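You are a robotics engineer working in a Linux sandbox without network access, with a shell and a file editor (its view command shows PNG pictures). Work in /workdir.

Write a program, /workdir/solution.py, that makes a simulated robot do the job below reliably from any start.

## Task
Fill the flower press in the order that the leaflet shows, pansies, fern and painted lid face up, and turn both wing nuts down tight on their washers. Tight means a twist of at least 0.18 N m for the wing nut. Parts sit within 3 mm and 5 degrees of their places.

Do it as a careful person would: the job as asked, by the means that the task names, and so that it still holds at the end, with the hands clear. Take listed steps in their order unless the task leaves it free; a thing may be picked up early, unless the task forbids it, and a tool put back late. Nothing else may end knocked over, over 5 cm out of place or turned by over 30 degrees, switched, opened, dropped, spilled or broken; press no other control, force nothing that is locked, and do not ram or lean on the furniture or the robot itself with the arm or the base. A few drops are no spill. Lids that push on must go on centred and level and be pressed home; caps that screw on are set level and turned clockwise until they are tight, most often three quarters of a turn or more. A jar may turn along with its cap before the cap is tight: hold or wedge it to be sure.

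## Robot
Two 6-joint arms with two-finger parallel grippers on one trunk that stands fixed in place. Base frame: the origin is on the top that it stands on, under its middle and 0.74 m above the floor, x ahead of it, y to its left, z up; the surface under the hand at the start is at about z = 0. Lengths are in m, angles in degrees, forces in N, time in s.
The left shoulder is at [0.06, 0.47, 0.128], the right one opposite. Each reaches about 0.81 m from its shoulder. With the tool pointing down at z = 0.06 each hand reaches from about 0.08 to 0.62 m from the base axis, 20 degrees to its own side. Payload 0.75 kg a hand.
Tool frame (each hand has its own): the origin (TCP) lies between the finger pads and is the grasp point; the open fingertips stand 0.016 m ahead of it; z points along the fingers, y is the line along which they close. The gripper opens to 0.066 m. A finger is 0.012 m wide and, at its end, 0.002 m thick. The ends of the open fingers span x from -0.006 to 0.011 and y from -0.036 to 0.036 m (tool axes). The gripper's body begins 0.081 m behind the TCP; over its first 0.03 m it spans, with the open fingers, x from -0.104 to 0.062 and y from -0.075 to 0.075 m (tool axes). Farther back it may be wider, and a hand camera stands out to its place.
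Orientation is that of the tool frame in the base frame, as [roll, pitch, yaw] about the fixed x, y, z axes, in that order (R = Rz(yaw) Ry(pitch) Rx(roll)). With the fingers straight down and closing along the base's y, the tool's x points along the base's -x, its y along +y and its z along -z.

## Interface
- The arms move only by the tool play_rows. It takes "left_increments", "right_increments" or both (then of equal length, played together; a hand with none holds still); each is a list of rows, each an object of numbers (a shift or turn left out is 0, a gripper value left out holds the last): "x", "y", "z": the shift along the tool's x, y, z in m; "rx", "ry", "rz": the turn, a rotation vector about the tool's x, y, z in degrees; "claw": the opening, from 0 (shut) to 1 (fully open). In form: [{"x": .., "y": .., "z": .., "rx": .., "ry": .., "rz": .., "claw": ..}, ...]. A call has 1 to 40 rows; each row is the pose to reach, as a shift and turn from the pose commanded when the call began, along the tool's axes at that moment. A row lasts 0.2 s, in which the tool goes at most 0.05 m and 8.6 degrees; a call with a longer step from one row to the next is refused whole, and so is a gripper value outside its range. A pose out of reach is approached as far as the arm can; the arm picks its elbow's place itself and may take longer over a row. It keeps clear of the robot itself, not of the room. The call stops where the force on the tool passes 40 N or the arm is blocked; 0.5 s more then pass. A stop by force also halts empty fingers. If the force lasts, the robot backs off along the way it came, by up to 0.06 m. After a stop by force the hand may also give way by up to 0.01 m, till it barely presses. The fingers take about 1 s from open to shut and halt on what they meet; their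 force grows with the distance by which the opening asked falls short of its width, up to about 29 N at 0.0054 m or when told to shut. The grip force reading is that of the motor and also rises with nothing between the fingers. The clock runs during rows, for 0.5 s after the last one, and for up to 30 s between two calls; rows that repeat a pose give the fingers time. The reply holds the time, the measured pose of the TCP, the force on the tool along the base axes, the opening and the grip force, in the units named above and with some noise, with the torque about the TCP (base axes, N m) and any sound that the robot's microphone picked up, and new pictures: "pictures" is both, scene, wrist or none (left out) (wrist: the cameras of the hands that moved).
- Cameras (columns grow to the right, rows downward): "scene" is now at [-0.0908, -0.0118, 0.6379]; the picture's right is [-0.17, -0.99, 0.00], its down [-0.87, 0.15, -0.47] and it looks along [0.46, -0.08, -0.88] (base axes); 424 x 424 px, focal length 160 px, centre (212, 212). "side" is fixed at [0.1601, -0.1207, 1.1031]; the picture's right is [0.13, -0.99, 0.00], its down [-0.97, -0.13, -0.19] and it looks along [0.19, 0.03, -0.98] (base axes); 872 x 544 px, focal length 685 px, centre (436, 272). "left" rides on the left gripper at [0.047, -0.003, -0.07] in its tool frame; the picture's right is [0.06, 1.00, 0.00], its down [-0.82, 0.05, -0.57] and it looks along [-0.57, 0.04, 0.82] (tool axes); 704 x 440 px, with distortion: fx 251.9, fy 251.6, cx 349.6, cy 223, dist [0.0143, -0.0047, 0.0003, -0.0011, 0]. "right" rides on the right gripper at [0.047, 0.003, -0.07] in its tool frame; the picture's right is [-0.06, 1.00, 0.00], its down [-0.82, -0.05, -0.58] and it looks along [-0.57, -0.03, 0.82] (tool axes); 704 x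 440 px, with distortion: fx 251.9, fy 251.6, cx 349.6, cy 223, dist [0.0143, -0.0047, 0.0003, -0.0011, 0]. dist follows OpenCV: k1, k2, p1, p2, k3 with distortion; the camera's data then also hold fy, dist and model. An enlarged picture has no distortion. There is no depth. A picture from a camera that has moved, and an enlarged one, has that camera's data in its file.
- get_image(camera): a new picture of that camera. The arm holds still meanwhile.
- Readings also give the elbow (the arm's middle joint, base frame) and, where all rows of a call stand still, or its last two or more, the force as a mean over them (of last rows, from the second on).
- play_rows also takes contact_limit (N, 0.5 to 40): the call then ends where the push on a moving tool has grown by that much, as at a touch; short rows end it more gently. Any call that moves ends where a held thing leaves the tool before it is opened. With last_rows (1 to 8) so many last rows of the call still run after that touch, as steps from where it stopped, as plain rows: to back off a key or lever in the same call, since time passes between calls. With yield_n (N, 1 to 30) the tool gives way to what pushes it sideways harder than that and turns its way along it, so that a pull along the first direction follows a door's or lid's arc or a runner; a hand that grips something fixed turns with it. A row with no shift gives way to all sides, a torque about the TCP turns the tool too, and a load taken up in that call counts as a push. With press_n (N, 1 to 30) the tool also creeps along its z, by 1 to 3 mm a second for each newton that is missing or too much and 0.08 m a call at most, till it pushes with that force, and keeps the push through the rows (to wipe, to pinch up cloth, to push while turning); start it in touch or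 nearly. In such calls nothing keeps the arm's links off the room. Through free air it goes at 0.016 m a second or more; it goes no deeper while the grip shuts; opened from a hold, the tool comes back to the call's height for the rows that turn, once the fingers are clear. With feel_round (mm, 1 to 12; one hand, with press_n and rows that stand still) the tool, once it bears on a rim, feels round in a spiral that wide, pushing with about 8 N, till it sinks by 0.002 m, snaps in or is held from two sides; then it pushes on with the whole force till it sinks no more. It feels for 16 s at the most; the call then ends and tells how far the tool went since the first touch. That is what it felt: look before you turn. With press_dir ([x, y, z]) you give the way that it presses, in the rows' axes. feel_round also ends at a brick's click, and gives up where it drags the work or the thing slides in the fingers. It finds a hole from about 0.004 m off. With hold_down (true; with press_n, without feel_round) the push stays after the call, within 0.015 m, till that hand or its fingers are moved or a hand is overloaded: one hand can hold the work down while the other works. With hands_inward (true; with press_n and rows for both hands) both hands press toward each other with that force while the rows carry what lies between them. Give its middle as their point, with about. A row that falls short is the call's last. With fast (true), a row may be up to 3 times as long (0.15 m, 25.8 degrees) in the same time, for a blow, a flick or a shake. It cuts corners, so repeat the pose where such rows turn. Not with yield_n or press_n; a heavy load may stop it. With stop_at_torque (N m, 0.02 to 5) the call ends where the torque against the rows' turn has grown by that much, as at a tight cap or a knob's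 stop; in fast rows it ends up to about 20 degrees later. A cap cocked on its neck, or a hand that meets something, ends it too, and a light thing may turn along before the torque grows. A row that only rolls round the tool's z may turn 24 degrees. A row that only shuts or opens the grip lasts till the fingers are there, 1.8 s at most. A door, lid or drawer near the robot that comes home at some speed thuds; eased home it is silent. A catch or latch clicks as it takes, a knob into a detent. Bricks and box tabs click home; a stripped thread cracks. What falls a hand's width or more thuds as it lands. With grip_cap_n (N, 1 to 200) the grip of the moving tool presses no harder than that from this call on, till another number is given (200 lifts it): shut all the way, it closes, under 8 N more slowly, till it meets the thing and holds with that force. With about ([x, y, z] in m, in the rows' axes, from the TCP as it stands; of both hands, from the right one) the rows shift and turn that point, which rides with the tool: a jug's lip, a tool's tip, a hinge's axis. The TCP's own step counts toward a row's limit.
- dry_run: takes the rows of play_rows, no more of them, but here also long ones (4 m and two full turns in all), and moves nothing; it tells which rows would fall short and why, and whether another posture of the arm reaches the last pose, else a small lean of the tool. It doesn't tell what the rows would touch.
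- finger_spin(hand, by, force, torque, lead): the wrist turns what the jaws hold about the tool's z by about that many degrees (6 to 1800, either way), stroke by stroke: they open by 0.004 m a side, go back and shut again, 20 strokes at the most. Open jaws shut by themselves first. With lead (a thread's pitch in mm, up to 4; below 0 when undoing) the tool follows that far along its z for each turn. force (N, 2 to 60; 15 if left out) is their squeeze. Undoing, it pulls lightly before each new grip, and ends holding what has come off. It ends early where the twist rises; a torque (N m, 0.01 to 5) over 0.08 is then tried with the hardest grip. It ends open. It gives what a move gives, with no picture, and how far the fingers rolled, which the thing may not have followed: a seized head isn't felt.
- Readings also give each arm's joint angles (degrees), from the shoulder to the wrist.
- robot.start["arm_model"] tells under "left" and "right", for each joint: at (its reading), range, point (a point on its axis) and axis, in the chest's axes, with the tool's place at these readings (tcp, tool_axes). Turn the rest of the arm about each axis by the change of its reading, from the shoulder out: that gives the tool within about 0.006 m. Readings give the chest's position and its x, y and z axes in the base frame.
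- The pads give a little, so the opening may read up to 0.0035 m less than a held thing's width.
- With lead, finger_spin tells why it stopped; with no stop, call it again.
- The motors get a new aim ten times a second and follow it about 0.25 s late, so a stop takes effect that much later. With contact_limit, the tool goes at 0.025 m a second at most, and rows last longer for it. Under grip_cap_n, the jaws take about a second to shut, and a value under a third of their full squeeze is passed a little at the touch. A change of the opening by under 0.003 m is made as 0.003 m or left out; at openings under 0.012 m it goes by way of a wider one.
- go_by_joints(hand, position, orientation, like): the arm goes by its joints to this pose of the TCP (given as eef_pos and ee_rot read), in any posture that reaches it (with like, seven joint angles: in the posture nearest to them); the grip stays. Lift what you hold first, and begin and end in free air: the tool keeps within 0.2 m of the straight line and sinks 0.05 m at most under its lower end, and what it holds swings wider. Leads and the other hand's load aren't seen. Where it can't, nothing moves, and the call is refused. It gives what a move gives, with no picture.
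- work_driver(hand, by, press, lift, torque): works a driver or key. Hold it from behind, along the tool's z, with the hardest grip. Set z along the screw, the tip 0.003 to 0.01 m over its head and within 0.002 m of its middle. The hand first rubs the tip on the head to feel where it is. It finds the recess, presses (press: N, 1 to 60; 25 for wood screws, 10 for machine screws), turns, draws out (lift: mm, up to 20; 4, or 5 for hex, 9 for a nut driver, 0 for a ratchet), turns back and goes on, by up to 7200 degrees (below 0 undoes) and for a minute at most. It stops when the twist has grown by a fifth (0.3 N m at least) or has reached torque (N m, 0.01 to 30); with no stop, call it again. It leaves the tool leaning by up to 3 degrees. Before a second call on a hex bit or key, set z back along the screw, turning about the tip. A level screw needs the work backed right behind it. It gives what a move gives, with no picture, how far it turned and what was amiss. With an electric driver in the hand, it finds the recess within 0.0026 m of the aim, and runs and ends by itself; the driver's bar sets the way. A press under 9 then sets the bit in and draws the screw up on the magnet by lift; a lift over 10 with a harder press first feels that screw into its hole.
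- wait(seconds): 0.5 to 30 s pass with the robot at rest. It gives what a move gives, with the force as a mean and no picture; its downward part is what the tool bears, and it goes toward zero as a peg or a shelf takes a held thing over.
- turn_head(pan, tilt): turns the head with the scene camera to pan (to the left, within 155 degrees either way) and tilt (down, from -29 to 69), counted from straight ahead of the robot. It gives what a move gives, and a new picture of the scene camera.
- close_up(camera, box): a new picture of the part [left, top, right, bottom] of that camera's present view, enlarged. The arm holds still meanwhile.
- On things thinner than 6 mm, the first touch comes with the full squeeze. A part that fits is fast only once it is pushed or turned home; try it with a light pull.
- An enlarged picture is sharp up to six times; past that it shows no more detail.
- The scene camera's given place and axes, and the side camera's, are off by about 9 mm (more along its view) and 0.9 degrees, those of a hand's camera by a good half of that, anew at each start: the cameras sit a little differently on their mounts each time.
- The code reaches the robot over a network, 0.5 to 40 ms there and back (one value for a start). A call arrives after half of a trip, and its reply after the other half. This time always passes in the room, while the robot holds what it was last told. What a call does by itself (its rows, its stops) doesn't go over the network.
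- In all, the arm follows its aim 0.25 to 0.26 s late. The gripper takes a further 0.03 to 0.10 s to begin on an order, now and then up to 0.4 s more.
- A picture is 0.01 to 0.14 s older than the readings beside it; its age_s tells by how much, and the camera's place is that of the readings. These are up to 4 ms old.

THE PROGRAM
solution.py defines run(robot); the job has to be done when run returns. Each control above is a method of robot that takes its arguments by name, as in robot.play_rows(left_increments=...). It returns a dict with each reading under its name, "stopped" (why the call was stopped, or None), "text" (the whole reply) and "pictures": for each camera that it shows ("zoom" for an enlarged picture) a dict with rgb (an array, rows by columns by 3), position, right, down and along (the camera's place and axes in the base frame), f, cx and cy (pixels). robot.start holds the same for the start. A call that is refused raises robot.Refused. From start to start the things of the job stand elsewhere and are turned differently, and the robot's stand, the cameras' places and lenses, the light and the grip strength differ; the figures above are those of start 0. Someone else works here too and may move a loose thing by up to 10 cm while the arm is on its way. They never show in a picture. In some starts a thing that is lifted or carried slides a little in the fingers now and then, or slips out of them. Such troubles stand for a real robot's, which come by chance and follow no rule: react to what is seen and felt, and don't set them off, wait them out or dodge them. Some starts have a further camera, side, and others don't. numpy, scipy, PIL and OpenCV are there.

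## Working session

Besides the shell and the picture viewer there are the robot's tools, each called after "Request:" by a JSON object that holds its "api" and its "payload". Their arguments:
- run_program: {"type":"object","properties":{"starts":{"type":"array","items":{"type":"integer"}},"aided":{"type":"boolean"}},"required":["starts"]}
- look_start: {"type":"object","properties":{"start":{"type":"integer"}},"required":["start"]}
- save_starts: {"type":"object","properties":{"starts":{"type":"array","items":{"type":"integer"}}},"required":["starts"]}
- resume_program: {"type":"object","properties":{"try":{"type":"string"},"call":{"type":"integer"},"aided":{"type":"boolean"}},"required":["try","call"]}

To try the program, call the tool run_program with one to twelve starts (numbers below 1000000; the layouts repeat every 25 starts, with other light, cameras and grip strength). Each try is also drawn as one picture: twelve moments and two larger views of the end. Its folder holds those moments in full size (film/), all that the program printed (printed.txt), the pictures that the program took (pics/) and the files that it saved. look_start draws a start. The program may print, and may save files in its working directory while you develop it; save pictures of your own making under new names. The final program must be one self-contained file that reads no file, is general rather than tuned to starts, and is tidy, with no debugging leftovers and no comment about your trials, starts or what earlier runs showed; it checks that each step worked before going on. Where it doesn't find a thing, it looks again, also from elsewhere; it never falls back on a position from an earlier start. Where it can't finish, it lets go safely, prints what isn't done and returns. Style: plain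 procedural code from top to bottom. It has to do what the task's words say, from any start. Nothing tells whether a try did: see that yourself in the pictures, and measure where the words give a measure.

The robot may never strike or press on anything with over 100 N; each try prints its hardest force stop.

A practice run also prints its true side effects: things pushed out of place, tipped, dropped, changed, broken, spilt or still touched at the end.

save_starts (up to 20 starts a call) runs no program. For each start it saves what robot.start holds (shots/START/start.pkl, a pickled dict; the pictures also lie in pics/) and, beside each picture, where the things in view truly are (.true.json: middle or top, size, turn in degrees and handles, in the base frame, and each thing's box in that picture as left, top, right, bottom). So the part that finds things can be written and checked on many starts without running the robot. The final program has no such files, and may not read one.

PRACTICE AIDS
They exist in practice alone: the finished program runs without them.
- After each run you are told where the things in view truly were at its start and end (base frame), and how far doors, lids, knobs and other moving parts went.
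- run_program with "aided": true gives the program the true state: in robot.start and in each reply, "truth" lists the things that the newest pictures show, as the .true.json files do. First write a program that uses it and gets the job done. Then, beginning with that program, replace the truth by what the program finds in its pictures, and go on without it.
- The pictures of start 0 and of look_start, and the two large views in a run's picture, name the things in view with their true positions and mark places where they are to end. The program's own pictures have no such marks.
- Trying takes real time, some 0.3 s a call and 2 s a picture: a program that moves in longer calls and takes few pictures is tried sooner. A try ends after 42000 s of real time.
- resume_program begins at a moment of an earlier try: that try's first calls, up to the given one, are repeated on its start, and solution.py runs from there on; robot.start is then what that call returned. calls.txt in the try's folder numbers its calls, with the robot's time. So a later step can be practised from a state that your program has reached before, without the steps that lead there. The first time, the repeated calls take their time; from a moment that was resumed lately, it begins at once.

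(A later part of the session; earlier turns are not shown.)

Request:
{"api": "run_program", "payload": {"starts": [5012,5013,5014,5015,5016,5017,5018,5019,5020,5021,5022,5023]}}

```text
start 5012: the program ran to its end; ended at 1791 s after 979 calls; force stops 0; side effects: none; picture: runs/054_start5012/film.png
truly, at the start (base frame, m): flower press base middle [0.452, -0.107, 0.05], turned 161.0 degrees; corrugated card middle [0.387, 0.052, 0.023], turned -180.0 degrees; pansy blotter middle [0.389, -0.344, 0.023], turned -180.0 degrees; felt pad middle [0.388, -0.26, 0.023], turned -180.0 degrees; corrugated card middle [0.387, 0.22, 0.023], turned -180.0 degrees; fern blotter middle [0.387, 0.136, 0.023], turned -180.0 degrees; felt pad middle [0.387, 0.304, 0.023], turned -180.0 degrees; corrugated card middle [0.389, -0.512, 0.023], turned -180.0 degrees; painted press lid middle [0.389, -0.428, 0.027], turned -180.0 degrees; thick washer middle [0.298, -0.009, 0.023], turned 90.0 degrees; thick washer middle [0.298, -0.199, 0.023], turned 90.0 degrees; wing nut middle [0.215, -0.29, 0.02], turned 85.0 degrees; wing nut middle [0.241, -0.01, 0.02], turned -85.0 degrees; flower press project board middle [0.368, -0.104, 0.011], turned -90.0 degrees; flower press leaflet middle [0.716, -0.11, 0.133], turned -88.0 degrees; red cloth weight middle [0.663, 0.238, 0.05], turned 90.0 degrees
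truly, at the end (base frame, m): flower press base middle [0.223, -0.005, 0.05], turned 88.0 degrees; corrugated card middle [0.223, -0.004, 0.032], turned 88.0 degrees; pansy blotter middle [0.223, -0.004, 0.036], turned -92.0 degrees; felt pad middle [0.223, -0.006, 0.04], turned 88.0 degrees; corrugated card middle [0.223, -0.005, 0.044], turned 88.0 degrees; fern blotter middle [0.223, -0.005, 0.048], turned -92.0 degrees; felt pad middle [0.223, -0.004, 0.052], turned 88.0 degrees; corrugated card middle [0.223, -0.005, 0.056], turned -91.0 degrees; painted press lid middle [0.223, -0.005, 0.064], turned -92.0 degrees; thick washer middle [0.226, 0.075, 0.071], turned 159.0 degrees; thick washer middle [0.22, -0.084, 0.071], turned 178.0 degrees; wing nut middle [0.22, -0.085, 0.083], turned 148.0 degrees; wing nut middle [0.225, 0.075, 0.083], turned 130.0 degrees; dress form middle [0.65, 0.62, 0.424], turned to -0.0 degrees (shut 0.0, open 360.0)
truly, parts that move: dress form turns from 0 (shut) to 360 (open) degrees: -0 at the start, -0 to -0 on the way, -0 at the end
Setback: the left arm was stopped: stopped in row 7 (left hand): the held thing left the tool; the commanded pose is now the measured one.
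Setback: the felt is not seen in its place on the press.
Setback: the washer sits askew between the fingers.

start 5013: the program ran to its end; ended at 2999 s after 1666 calls; force stops 0; side effects: none; picture: runs/054_start5013/film.png
truly, at the start (base frame, m): flower press base middle [0.413, -0.117, 0.05], turned -73.0 degrees; corrugated card middle [0.348, 0.046, 0.023], turned -177.0 degrees; pansy blotter middle [0.369, -0.35, 0.023], turned -177.0 degrees; felt pad middle [0.365, -0.266, 0.023], turned -177.0 degrees; corrugated card middle [0.339, 0.213, 0.023], turned -177.0 degrees; fern blotter middle [0.344, 0.13, 0.023], turned -177.0 degrees; felt pad middle [0.335, 0.297, 0.023], turned -177.0 degrees; corrugated card middle [0.378, -0.517, 0.023], turned -177.0 degrees; painted press lid middle [0.374, -0.434, 0.027], turned -177.0 degrees; thick washer middle [0.261, -0.02, 0.023], turned 93.0 degrees; thick washer middle [0.272, -0.21, 0.023], turned 93.0 degrees; wing nut middle [0.211, -0.182, 0.02], turned 24.0 degrees; wing nut middle [0.194, -0.243, 0.02], turned -39.0 degrees; flower press project board middle [0.336, -0.111, 0.011], turned -87.0 degrees; red cloth weight middle [0.663, 0.238, 0.05], turned 90.0 degrees; flower press leaflet middle [0.714, -0.091, 0.133], turned -97.0 degrees
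truly, at the end (base frame, m): flower press base middle [0.185, -0.012, 0.05], turned -87.0 degrees; corrugated card middle [0.185, -0.011, 0.032], turned 93.0 degrees; pansy blotter middle [0.184, -0.012, 0.036], turned -87.0 degrees; felt pad middle [0.185, -0.012, 0.04], turned -87.0 degrees; corrugated card middle [0.184, -0.012, 0.044], turned 93.0 degrees; fern blotter middle [0.185, -0.013, 0.048], turned -87.0 degrees; felt pad middle [0.185, -0.013, 0.051], turned 93.0 degrees; corrugated card middle [0.186, -0.013, 0.055], turned -87.0 degrees; painted press lid middle [0.186, -0.011, 0.063], turned -87.0 degrees; thick washer middle [0.185, 0.037, 0.071], turned -108.0 degrees; thick washer middle [0.183, -0.015, 0.071], turned -97.0 degrees; wing nut middle [0.187, 0.203, 0.023], turned 122.0 degrees; wing nut middle [0.229, -0.47, 0.023], turned -178.0 degrees; dress form middle [0.65, 0.62, 0.424], turned to -0.0 degrees (shut 0.0, open 360.0)
truly, parts that move: dress form turns from 0 (shut) to 360 (open) degrees: -0 at the start, -0 to -0 on the way, -0 at the end
Setback: the washer sits askew between the fingers.
Setback: the washer sits askew between the fingers.
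Setback: the hand's camera does not show the washer where it was seen before.
Setback: the left arm was stopped: stopped in row 21 (left hand): the held thing left the tool; the commanded pose is now the measured one.
Setback: the washer is not seen in its place on the press.
Setback: the washer is not seen in its place on the press.
Setback: the washer sits askew between the fingers.
Setback: the hand's camera does not show the washer where it was seen before.
Setback: the hand's camera does not show the washer where it was seen before.
Setback: the hand's camera does not show the washer where it was seen before.
Setback: no camera shows the washer.
Setback: the hand's camera does not show the washer where it was seen before.
Setback: the hand's camera does not show the washer where it was seen before.
Setback: the hand's camera does not show the washer where it was seen before.
Setback: the hand's camera does not show the washer where it was seen before.
Setback: the hand's camera does not show the washer where it was seen before.
Setback: the hand's camera does not show the washer where it was seen before.
Setback: the hand's camera does not show the washer where it was seen before.
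Setback: no camera shows the washer.
Setback: the hand's camera does not show the washer where it was seen before.
Setback: the right arm was stopped: stopped in row 13 (right hand): the held thing left the tool; the commanded pose is now the measured one.
Setback: the washer is not seen in its place on the press.
Setback: the hand's camera does not show the washer where it was seen before.
Setback: the hand's camera does not show the washer where it was seen before.
Setback: the hand's camera does not show the washer where it was seen before.
Setback: the hand's camera does not show the washer where it was seen before.
Not done: put on the right washer.
Not done: put on the left wing nut.
Not done: tighten the left wing nut.
Not done: put on the right wing nut.
Not done: tighten the right wing nut.
Not done: make sure that the left wing nut has stayed tight.

start 5014: the program ran to its end; ended at 1743 s after 920 calls; force stops 0; side effects: none; picture: runs/054_start5014/film.png
truly, at the start (base frame, m): flower press base middle [0.407, -0.1, 0.05], turned 91.0 degrees; corrugated card middle [0.395, 0.056, 0.023], turned -179.0 degrees; pansy blotter middle [0.401, -0.34, 0.023], turned -179.0 degrees; felt pad middle [0.4, -0.256, 0.023], turned -179.0 degrees; corrugated card middle [0.392, 0.224, 0.023], turned -179.0 degrees; fern blotter middle [0.393, 0.14, 0.023], turned -179.0 degrees; felt pad middle [0.39, 0.308, 0.023], turned -179.0 degrees; corrugated card middle [0.404, -0.508, 0.023], turned -179.0 degrees; painted press lid middle [0.403, -0.424, 0.027], turned -179.0 degrees; thick washer middle [0.306, -0.007, 0.023], turned 91.0 degrees; thick washer middle [0.309, -0.197, 0.023], turned 91.0 degrees; wing nut middle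 [0.24, -0.238, 0.02], turned -81.0 degrees; wing nut middle [0.278, -0.3, 0.02], turned -121.0 degrees; flower press project board middle [0.377, -0.1, 0.011], turned -89.0 degrees; red cloth weight middle [0.663, 0.238, 0.05], turned 90.0 degrees; flower press leaflet middle [0.716, -0.111, 0.133], turned -93.0 degrees
truly, at the end (base frame, m): flower press base middle [0.233, -0.015, 0.05], turned 88.0 degrees; corrugated card middle [0.233, -0.014, 0.032], turned 88.0 degrees; pansy blotter middle [0.233, -0.015, 0.036], turned -92.0 degrees; felt pad middle [0.233, -0.015, 0.04], turned -92.0 degrees; corrugated card middle [0.234, -0.014, 0.044], turned 88.0 degrees; fern blotter middle [0.234, -0.015, 0.048], turned -92.0 degrees; felt pad middle [0.233, -0.014, 0.052], turned 88.0 degrees; corrugated card middle [0.234, -0.014, 0.056], turned -92.0 degrees; painted press lid middle [0.233, -0.015, 0.064], turned -92.0 degrees; thick washer middle [0.236, 0.065, 0.071], turned -4.0 degrees; thick washer middle [0.231, -0.095, 0.071], turned 177.0 degrees; wing nut middle [0.23, -0.095, 0.083], turned 144.0 degrees; wing nut middle [0.236, 0.065, 0.083], turned 86.0 degrees; dress form middle [0.65, 0.62, 0.424], turned to -0.0 degrees (shut 0.0, open 360.0)
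truly, parts that move: dress form turns from 0 (shut) to 360 (open) degrees: -0 at the start, -0 to -0 on the way, -0 at the end

start 5015: the program ran to its end; ended at 1638 s after 905 calls; force stops 0; side effects: none; picture: runs/054_start5015/film.png
truly, at the start (base frame, m): flower press base middle [0.443, -0.094, 0.05], turned 69.0 degrees; corrugated card middle [0.399, 0.064, 0.023], turned -180.0 degrees; pansy blotter middle [0.4, -0.332, 0.023], turned -180.0 degrees; felt pad middle [0.4, -0.248, 0.023], turned -180.0 degrees; corrugated card middle [0.399, 0.232, 0.023], turned -180.0 degrees; fern blotter middle [0.399, 0.148, 0.023], turned -180.0 degrees; felt pad middle [0.398, 0.316, 0.023], turned -180.0 degrees; corrugated card middle [0.401, -0.5, 0.023], turned -180.0 degrees; painted press lid middle [0.4, -0.416, 0.027], turned -180.0 degrees; thick washer middle [0.309, 0.003, 0.023], turned 90.0 degrees; thick washer middle [0.31, -0.187, 0.023], turned 90.0 degrees; wing nut middle [0.231, 0.077, 0.02], turned -77.0 degrees; wing nut middle [0.314, -0.032, 0.02], turned -18.0 degrees; flower press project board middle [0.38, -0.092, 0.011], turned -90.0 degrees; flower press leaflet middle [0.702, -0.101, 0.133], turned -88.0 degrees; red cloth weight middle [0.663, 0.238, 0.05], turned 90.0 degrees
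truly, at the end (base frame, m): flower press base middle [0.232, -0.02, 0.05], turned 88.0 degrees; corrugated card middle [0.232, -0.019, 0.032], turned 88.0 degrees; pansy blotter middle [0.232, -0.02, 0.036], turned -92.0 degrees; felt pad middle [0.232, -0.02, 0.04], turned -92.0 degrees; corrugated card middle [0.231, -0.02, 0.044], turned 88.0 degrees; fern blotter middle [0.231, -0.02, 0.048], turned -92.0 degrees; felt pad middle [0.231, -0.021, 0.052], turned 88.0 degrees; corrugated card middle [0.232, -0.02, 0.056], turned -92.0 degrees; painted press lid middle [0.231, -0.022, 0.064], turned -92.0 degrees; thick washer middle [0.234, 0.06, 0.071], turned -2.0 degrees; thick washer middle [0.229, -0.101, 0.071], turned 178.0 degrees; wing nut middle [0.235, 0.059, 0.083], turned 72.0 degrees; wing nut middle [0.23, -0.1, 0.083], turned 129.0 degrees; dress form middle [0.65, 0.62, 0.424], turned to -0.0 degrees (shut 0.0, open 360.0)
truly, parts that move: dress form turns from 0 (shut) to 360 (open) degrees: -0 at the start, -0 to -0 on the way, -0 at the end

start 5016: the program ran to its end; ended at 1720 s after 953 calls; force stops 0; side effects: none; picture: runs/054_start5016/film.png
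truly, at the start (base frame, m): flower press base middle [0.438, -0.091, 0.05], turned -20.0 degrees; corrugated card middle [0.375, 0.008, 0.023], turned -178.0 degrees; pansy blotter middle [0.387, -0.388, 0.023], turned -178.0 degrees; felt pad middle [0.384, -0.304, 0.023], turned -178.0 degrees; corrugated card middle [0.369, 0.176, 0.023], turned -178.0 degrees; fern blotter middle [0.372, 0.092, 0.023], turned -178.0 degrees; felt pad middle [0.367, 0.26, 0.023], turned -178.0 degrees; corrugated card middle [0.392, -0.556, 0.023], turned -178.0 degrees; painted press lid middle [0.389, -0.472, 0.027], turned -178.0 degrees; thick washer middle [0.286, -0.056, 0.023], turned 92.0 degrees; thick washer middle [0.292, -0.246, 0.023], turned 92.0 degrees; wing nut middle [0.255, -0.269, 0.02], turned -121.0 degrees; wing nut middle [0.24, -0.002, 0.02], turned 167.0 degrees; flower press project board middle [0.359, -0.148, 0.011], turned -88.0 degrees; red cloth weight middle [0.663, 0.238, 0.05], turned 90.0 degrees; flower press leaflet middle [0.718, -0.095, 0.133], turned -82.0 degrees
truly, at the end (base frame, m): flower press base middle [0.216, -0.012, 0.05], turned -99.0 degrees; corrugated card middle [0.217, -0.012, 0.044], turned 81.0 degrees; pansy blotter middle [0.217, -0.012, 0.036], turned -99.0 degrees; felt pad middle [0.217, -0.013, 0.04], turned -99.0 degrees; corrugated card middle [0.216, -0.011, 0.032], turned 81.0 degrees; fern blotter middle [0.217, -0.011, 0.048], turned -99.0 degrees; felt pad middle [0.217, -0.012, 0.052], turned 81.0 degrees; corrugated card middle [0.217, -0.012, 0.056], turned -99.0 degrees; painted press lid middle [0.217, -0.012, 0.064], turned -99.0 degrees; thick washer middle [0.229, 0.068, 0.071], turned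 -9.0 degrees; thick washer middle [0.204, -0.091, 0.071], turned 171.0 degrees; wing nut middle [0.204, -0.091, 0.083], turned -101.0 degrees; wing nut middle [0.229, 0.067, 0.083], turned -125.0 degrees; dress form middle [0.65, 0.62, 0.424], turned to -0.0 degrees (shut 0.0, open 360.0)
truly, parts that move: dress form turns from 0 (shut) to 360 (open) degrees: -0 at the start, -0 to -0 on the way, -0 at the end
Setback: the fingers shut to 30 mm, not on the nut.

start 5017: the program ran to its end; ended at 1541 s after 830 calls; force stops 0; side effects: none; picture: runs/054_start5017/film.png
truly, at the start (base frame, m): flower press base middle [0.352, -0.083, 0.05], turned 3.0 degrees; corrugated card middle [0.366, 0.052, 0.023], turned -178.0 degrees; pansy blotter middle [0.382, -0.344, 0.023], turned -178.0 degrees; felt pad middle [0.379, -0.26, 0.023], turned -178.0 degrees; corrugated card middle [0.359, 0.219, 0.023], turned -178.0 degrees; fern blotter middle [0.362, 0.135, 0.023], turned -178.0 degrees; felt pad middle [0.356, 0.303, 0.023], turned -178.0 degrees; corrugated card middle [0.389, -0.512, 0.023], turned -178.0 degrees; painted press lid middle [0.385, -0.428, 0.027], turned -178.0 degrees; thick washer middle [0.278, -0.013, 0.023], turned 92.0 degrees; thick washer middle [0.286, -0.203, 0.023], turned 92.0 degrees; wing nut middle [0.199, -0.09, 0.02], turned 87.0 degrees; wing nut middle [0.21, 0.159, 0.02], turned 160.0 degrees; flower press project board middle [0.352, -0.105, 0.011], turned -88.0 degrees; red cloth weight middle [0.663, 0.238, 0.05], turned 90.0 degrees; folded baby t-shirt middle [0.696, 0.238, 0.03], turned 91.0 degrees
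truly, at the end (base frame, m): flower press base middle [0.205, -0.012, 0.05], turned 90.0 degrees; corrugated card middle [0.205, -0.011, 0.032], turned 90.0 degrees; pansy blotter middle [0.204, -0.012, 0.036], turned -90.0 degrees; felt pad middle [0.204, -0.012, 0.04], turned 90.0 degrees; corrugated card middle [0.204, -0.011, 0.044], turned 90.0 degrees; fern blotter middle [0.204, -0.013, 0.048], turned -90.0 degrees; felt pad middle [0.204, -0.011, 0.052], turned 90.0 degrees; corrugated card middle [0.204, -0.012, 0.056], turned -90.0 degrees; painted press lid middle [0.205, -0.012, 0.064], turned -91.0 degrees; thick washer middle [0.205, 0.068, 0.071], turned -1.0 degrees; thick washer middle [0.204, -0.091, 0.071], turned 179.0 degrees; wing nut middle [0.204, -0.092, 0.083], turned 111.0 degrees; wing nut middle [0.205, 0.068, 0.083], turned -50.0 degrees; dress form middle [0.65, 0.62, 0.424], turned to -0.0 degrees (shut 0.0, open 360.0)
truly, parts that move: dress form turns from 0 (shut) to 360 (open) degrees: -0 at the start, -0 to -0 on the way, -0 at the end

start 5018: the program ran to its end; ended at 1581 s after 873 calls; force stops 0; side effects: none; picture: runs/054_start5018/film.png
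truly, at the start (base frame, m): flower press base middle [0.462, -0.159, 0.05], turned 105.0 degrees; corrugated card middle [0.401, 0.01, 0.023], turned -180.0 degrees; pansy blotter middle [0.402, -0.386, 0.023], turned -180.0 degrees; felt pad middle [0.402, -0.302, 0.023], turned -180.0 degrees; corrugated card middle [0.4, 0.178, 0.023], turned -180.0 degrees; fern blotter middle [0.4, 0.094, 0.023], turned -180.0 degrees; felt pad middle [0.4, 0.262, 0.023], turned -180.0 degrees; corrugated card middle [0.403, -0.554, 0.023], turned -180.0 degrees; painted press lid middle [0.402, -0.47, 0.027], turned -180.0 degrees; thick washer middle [0.311, -0.051, 0.023], turned 90.0 degrees; thick washer middle [0.312, -0.241, 0.023], turned 90.0 degrees; wing nut middle [0.285, -0.191, 0.02], turned 51.0 degrees; wing nut middle [0.254, -0.114, 0.02], turned -29.0 degrees; flower press project board middle [0.381, -0.146, 0.011], turned -90.0 degrees; red cloth weight middle [0.663, 0.238, 0.05], turned 90.0 degrees; flower press leaflet middle [0.724, -0.104, 0.133], turned -97.0 degrees
truly, at the end (base frame, m): flower press base middle [0.24, -0.022, 0.05], turned 90.0 degrees; corrugated card middle [0.24, -0.022, 0.032], turned 90.0 degrees; pansy blotter middle [0.24, -0.022, 0.036], turned -90.0 degrees; felt pad middle [0.24, -0.021, 0.04], turned -90.0 degrees; corrugated card middle [0.24, -0.021, 0.044], turned 90.0 degrees; fern blotter middle [0.24, -0.021, 0.048], turned -90.0 degrees; felt pad middle [0.24, -0.02, 0.052], turned 90.0 degrees; corrugated card middle [0.24, -0.022, 0.056], turned -90.0 degrees; painted press lid middle [0.24, -0.023, 0.064], turned -91.0 degrees; thick washer middle [0.242, 0.058, 0.071], turned 179.0 degrees; thick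 washer middle [0.24, -0.102, 0.071], turned -173.0 degrees; wing nut middle [0.24, -0.102, 0.083], turned 135.0 degrees; wing nut middle [0.241, 0.058, 0.083], turned -46.0 degrees; dress form middle [0.65, 0.62, 0.424], turned to -0.0 degrees (shut 0.0, open 360.0)
truly, parts that move: dress form turns from 0 (shut) to 360 (open) degrees: -0 at the start, -0 to -0 on the way, -0 at the end

start 5019: the program ran to its end; ended at 1536 s after 838 calls; force stops 0; side effects: none; picture: runs/054_start5019/film.png
truly, at the start (base frame, m): flower press base middle [0.449, -0.043, 0.05], turned -175.0 degrees; corrugated card middle [0.373, 0.13, 0.023], turned -179.0 degrees; pansy blotter middle [0.377, -0.266, 0.023], turned -179.0 degrees; felt pad middle [0.376, -0.182, 0.023], turned -179.0 degrees; corrugated card middle [0.371, 0.298, 0.023], turned -179.0 degrees; fern blotter middle [0.372, 0.214, 0.023], turned -179.0 degrees; felt pad middle [0.37, 0.382, 0.023], turned -179.0 degrees; corrugated card middle [0.379, -0.434, 0.023], turned -179.0 degrees; painted press lid middle [0.378, -0.35, 0.027], turned -179.0 degrees; thick washer middle [0.284, 0.068, 0.023], turned 91.0 degrees; thick washer middle [0.286, -0.122, 0.023], turned 91.0 degrees; wing nut middle [0.227, -0.058, 0.02], turned 153.0 degrees; wing nut middle [0.221, -0.246, 0.02], turned 29.0 degrees; flower press project board middle [0.355, -0.026, 0.011], turned -89.0 degrees; flower press leaflet middle [0.729, -0.007, 0.133], turned -87.0 degrees; red cloth weight middle [0.663, 0.338, 0.05], turned 90.0 degrees
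truly, at the end (base frame, m): flower press base middle [0.211, -0.001, 0.05], turned -91.0 degrees; corrugated card middle [0.211, 0.0, 0.032], turned 89.0 degrees; pansy blotter middle [0.211, 0.0, 0.036], turned -91.0 degrees; felt pad middle [0.211, -0.001, 0.04], turned -91.0 degrees; corrugated card middle [0.211, 0.0, 0.044], turned 89.0 degrees; fern blotter middle [0.211, 0.0, 0.048], turned -91.0 degrees; felt pad middle [0.211, 0.0, 0.052], turned 89.0 degrees; corrugated card middle [0.211, -0.001, 0.056], turned -91.0 degrees; painted press lid middle [0.211, -0.001, 0.064], turned -91.0 degrees; thick washer middle [0.213, 0.079, 0.071], turned -1.0 degrees; thick washer middle [0.209, -0.081, 0.071], turned 180.0 degrees; wing nut middle [0.212, 0.079, 0.083], turned 113.0 degrees; wing nut middle [0.209, -0.081, 0.083], turned 124.0 degrees

start 5020: the program ran to its end; ended at 1697 s after 912 calls; force stops 0; side effects: none; picture: runs/054_start5020/film.png
truly, at the start (base frame, m): flower press base middle [0.446, -0.181, 0.05], turned -171.0 degrees; corrugated card middle [0.398, 0.026, 0.023], turned -180.0 degrees; pansy blotter middle [0.399, -0.37, 0.023], turned -180.0 degrees; felt pad middle [0.399, -0.286, 0.023], turned -180.0 degrees; corrugated card middle [0.397, 0.194, 0.023], turned -180.0 degrees; fern blotter middle [0.398, 0.11, 0.023], turned -180.0 degrees; felt pad middle [0.397, 0.278, 0.023], turned -180.0 degrees; corrugated card middle [0.4, -0.538, 0.023], turned -180.0 degrees; painted press lid middle [0.4, -0.454, 0.027], turned -180.0 degrees; thick washer middle [0.308, -0.035, 0.023], turned 90.0 degrees; thick washer middle [0.309, -0.225, 0.023], turned 90.0 degrees; wing nut middle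 [0.257, 0.122, 0.02], turned -137.0 degrees; wing nut middle [0.215, -0.235, 0.02], turned -2.0 degrees; flower press project board middle [0.378, -0.13, 0.011], turned -90.0 degrees
truly, at the end (base frame, m): flower press base middle [0.231, -0.028, 0.05], turned -93.0 degrees; corrugated card middle [0.231, -0.028, 0.032], turned 87.0 degrees; pansy blotter middle [0.232, -0.028, 0.036], turned -92.0 degrees; felt pad middle [0.231, -0.029, 0.04], turned 88.0 degrees; corrugated card middle [0.232, -0.028, 0.044], turned 87.0 degrees; fern blotter middle [0.231, -0.027, 0.048], turned -93.0 degrees; felt pad middle [0.232, -0.028, 0.052], turned 87.0 degrees; corrugated card middle [0.231, -0.028, 0.056], turned -92.0 degrees; painted press lid middle [0.231, -0.028, 0.064], turned -92.0 degrees; thick washer middle [0.234, 0.052, 0.071], turned -4.0 degrees; thick washer middle [0.228, -0.107, 0.071], turned 178.0 degrees; wing nut middle [0.235, 0.052, 0.083], turned -80.0 degrees; wing nut middle [0.228, -0.108, 0.083], turned 155.0 degrees; dress form middle [0.65, 0.62, 0.424], turned to -0.0 degrees (shut 0.0, open 360.0)
truly, parts that move: dress form turns from 0 (shut) to 360 (open) degrees: -0 at the start, -0 to -0 on the way, -0 at the end

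start 5021: the program ran to its end; ended at 1601 s after 885 calls; force stops 0; side effects: none; picture: runs/054_start5021/film.png
truly, at the start (base frame, m): flower press base middle [0.362, -0.132, 0.05], turned -163.0 degrees; corrugated card middle [0.382, 0.009, 0.023], turned -178.0 degrees; pansy blotter middle [0.393, -0.387, 0.023], turned -178.0 degrees; felt pad middle [0.391, -0.303, 0.023], turned -178.0 degrees; corrugated card middle [0.378, 0.177, 0.023], turned -178.0 degrees; fern blotter middle [0.38, 0.093, 0.023], turned -178.0 degrees; felt pad middle [0.376, 0.261, 0.023], turned -178.0 degrees; corrugated card middle [0.397, -0.555, 0.023], turned -178.0 degrees; painted press lid middle [0.395, -0.471, 0.027], turned -178.0 degrees; thick washer middle [0.294, -0.054, 0.023], turned 92.0 degrees; thick washer middle [0.299, -0.244, 0.023], turned 92.0 degrees; wing nut middle [0.227, -0.277, 0.02], turned -109.0 degrees; wing nut middle [0.237, -0.007, 0.02], turned 128.0 degrees; flower press project board middle [0.367, -0.147, 0.011], turned -88.0 degrees; red cloth weight middle [0.663, 0.238, 0.05], turned 90.0 degrees; folded baby t-shirt middle [0.696, 0.238, 0.03], turned 91.0 degrees
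truly, at the end (base frame, m): flower press base middle [0.22, -0.002, 0.05], turned -90.0 degrees; corrugated card middle [0.22, -0.001, 0.044], turned 90.0 degrees; pansy blotter middle [0.221, -0.002, 0.036], turned -90.0 degrees; felt pad middle [0.22, -0.002, 0.04], turned -90.0 degrees; corrugated card middle [0.22, -0.001, 0.032], turned 90.0 degrees; fern blotter middle [0.219, -0.001, 0.048], turned -90.0 degrees; felt pad middle [0.22, -0.001, 0.052], turned 90.0 degrees; corrugated card middle [0.219, -0.003, 0.056], turned -90.0 degrees; painted press lid middle [0.221, -0.002, 0.064], turned -89.0 degrees; thick washer middle [0.22, 0.078, 0.071], turned -6.0 degrees; thick washer middle [0.221, -0.082, 0.071], turned -179.0 degrees; wing nut middle [0.221, -0.082, 0.083], turned -36.0 degrees; wing nut middle [0.22, 0.078, 0.083], turned 100.0 degrees; dress form middle [0.65, 0.62, 0.424], turned to -0.0 degrees (shut 0.0, open 360.0)
truly, parts that move: dress form turns from 0 (shut) to 360 (open) degrees: -0 at the start, -0 to -0 on the way, -0 at the end

start 5022: the program ran to its end; ended at 1629 s after 919 calls; force stops 0; side effects: none; picture: runs/054_start5022/film.png
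truly, at the start (base frame, m): flower press base middle [0.442, -0.12, 0.05], turned -140.0 degrees; corrugated card middle [0.382, 0.044, 0.023], turned -180.0 degrees; pansy blotter middle [0.384, -0.352, 0.023], turned -180.0 degrees; felt pad middle [0.384, -0.268, 0.023], turned -180.0 degrees; corrugated card middle [0.382, 0.212, 0.023], turned -180.0 degrees; fern blotter middle [0.382, 0.128, 0.023], turned -180.0 degrees; felt pad middle [0.381, 0.296, 0.023], turned -180.0 degrees; corrugated card middle [0.385, -0.52, 0.023], turned -180.0 degrees; painted press lid middle [0.384, -0.436, 0.027], turned -180.0 degrees; thick washer middle [0.293, -0.018, 0.023], turned 90.0 degrees; thick washer middle [0.293, -0.208, 0.023], turned 90.0 degrees; wing nut middle [0.201, -0.186, 0.02], turned 130.0 degrees; wing nut middle [0.234, -0.023, 0.02], turned -43.0 degrees; flower press project board middle [0.363, -0.112, 0.011], turned -90.0 degrees; red cloth weight middle [0.663, 0.238, 0.05], turned 90.0 degrees; folded baby t-shirt middle [0.696, 0.238, 0.03], turned 91.0 degrees
truly, at the end (base frame, m): flower press base middle [0.222, -0.002, 0.05], turned -92.0 degrees; corrugated card middle [0.222, -0.001, 0.032], turned 89.0 degrees; pansy blotter middle [0.222, -0.002, 0.036], turned -91.0 degrees; felt pad middle [0.222, -0.002, 0.04], turned -91.0 degrees; corrugated card middle [0.222, -0.001, 0.044], turned -91.0 degrees; fern blotter middle [0.221, -0.001, 0.048], turned -91.0 degrees; felt pad middle [0.221, -0.002, 0.052], turned 88.0 degrees; corrugated card middle [0.223, -0.003, 0.056], turned -92.0 degrees; painted press lid middle [0.223, -0.001, 0.064], turned -92.0 degrees; thick washer middle [0.224, 0.077, 0.071], turned -1.0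 degrees; thick washer middle [0.219, -0.081, 0.071], turned 178.0 degrees; wing nut middle [0.219, -0.082, 0.083], turned 130.0 degrees; wing nut middle [0.224, 0.078, 0.083], turned -55.0 degrees; dress form middle [0.65, 0.62, 0.424], turned to -0.0 degrees (shut 0.0, open 360.0)
truly, parts that move: dress form turns from 0 (shut) to 360 (open) degrees: -0 at the start, -0 to -0 on the way, -0 at the end

start 5023: the program ran to its end; ended at 1714 s after 985 calls; force stops 0; side effects: none; picture: runs/054_start5023/film.png
truly, at the start (base frame, m): flower press base middle [0.438, -0.068, 0.05], turned -15.0 degrees; corrugated card middle [0.362, 0.113, 0.023], turned -177.0 degrees; pansy blotter middle [0.382, -0.283, 0.023], turned -177.0 degrees; felt pad middle [0.378, -0.199, 0.023], turned -177.0 degrees; corrugated card middle [0.354, 0.281, 0.023], turned -177.0 degrees; fern blotter middle [0.358, 0.197, 0.023], turned -177.0 degrees; felt pad middle [0.349, 0.365, 0.023], turned -177.0 degrees; corrugated card middle [0.391, -0.45, 0.023], turned -177.0 degrees; painted press lid middle [0.386, -0.366, 0.027], turned -177.0 degrees; thick washer middle [0.275, 0.047, 0.023], turned 93.0 degrees; thick washer middle [0.285, -0.142, 0.023], turned 93.0 degrees; wing nut middle [0.25, 0.007, 0.02], turned 2.0 degrees; wing nut middle [0.236, -0.203, 0.02], turned 16.0 degrees; flower press project board middle [0.35, -0.044, 0.011], turned -87.0 degrees; flower press leaflet middle [0.699, 0.009, 0.133], turned -87.0 degrees
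truly, at the end (base frame, m): flower press base middle [0.206, 0.006, 0.05], turned -87.0 degrees; corrugated card middle [0.206, 0.007, 0.032], turned -87.0 degrees; pansy blotter middle [0.206, 0.006, 0.036], turned -87.0 degrees; felt pad middle [0.206, 0.005, 0.04], turned 93.0 degrees; corrugated card middle [0.206, 0.007, 0.044], turned 93.0 degrees; fern blotter middle [0.206, 0.006, 0.048], turned -87.0 degrees; felt pad middle [0.205, 0.007, 0.052], turned 93.0 degrees; corrugated card middle [0.205, 0.005, 0.056], turned -87.0 degrees; painted press lid middle [0.206, 0.007, 0.064], turned -87.0 degrees; thick washer middle [0.202, 0.086, 0.071], turned 2.0 degrees; thick washer middle [0.21, -0.074, 0.071], turned -177.0 degrees; wing nut middle [0.202, 0.086, 0.083], turned 93.0 degrees; wing nut middle [0.21, -0.074, 0.083], turned 98.0 degrees
```

```bash
cd /workdir; cmp solution.py dev/final_054.py && echo same; ls runs | tail -15; ls runs/054_start5013 | head; ls runs/054_start5013/pics | wc -l; cat runs/054_start5013/printed.txt | tail -80
```

```text
same
051_start229
052_start229
053_start229
054_start5012
054_start5013
054_start5014
054_start5015
054_start5016
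054_start5017
054_start5018
054_start5019
054_start5020
054_start5021
054_start5022
054_start5023
calls.txt
film
film.png
pics
printed.txt
solution.py
694
Setback: the washer sits askew between the fingers.
Setback: the washer sits askew between the fingers.
Setback: the hand's camera does not show the washer where it was seen before.
Setback: the left arm was stopped: stopped in row 21 (left hand): the held thing left the tool; the commanded pose is now the measured one.
Setback: the washer is not seen in its place on the press.
Setback: the washer is not seen in its place on the press.
Setback: the washer sits askew between the fingers.
Setback: the hand's camera does not show the washer where it was seen before.
Setback: the hand's camera does not show the washer where it was seen before.
Setback: the hand's camera does not show the washer where it was seen before.
Setback: no camera shows the washer.
Setback: the hand's camera does not show the washer where it was seen before.
Setback: the hand's camera does not show the washer where it was seen before.
Setback: the hand's camera does not show the washer where it was seen before.
Setback: the hand's camera does not show the washer where it was seen before.
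Setback: the hand's camera does not show the washer where it was seen before.
Setback: the hand's camera does not show the washer where it was seen before.
Setback: the hand's camera does not show the washer where it was seen before.
Setback: no camera shows the washer.
Setback: the hand's camera does not show the washer where it was seen before.
Setback: the right arm was stopped: stopped in row 13 (right hand): the held thing left the tool; the commanded pose is now the measured one.
Setback: the washer is not seen in its place on the press.
Setback: the hand's camera does not show the washer where it was seen before.
Setback: the hand's camera does not show the washer where it was seen before.
Setback: the hand's camera does not show the washer where it was seen before.
Setback: the hand's camera does not show the washer where it was seen before.
Not done: put on the right washer.
Not done: put on the left wing nut.
Not done: tighten the left wing nut.
Not done: put on the right wing nut.
Not done: tighten the right wing nut.
Not done: make sure that the left wing nut has stayed tight.
```

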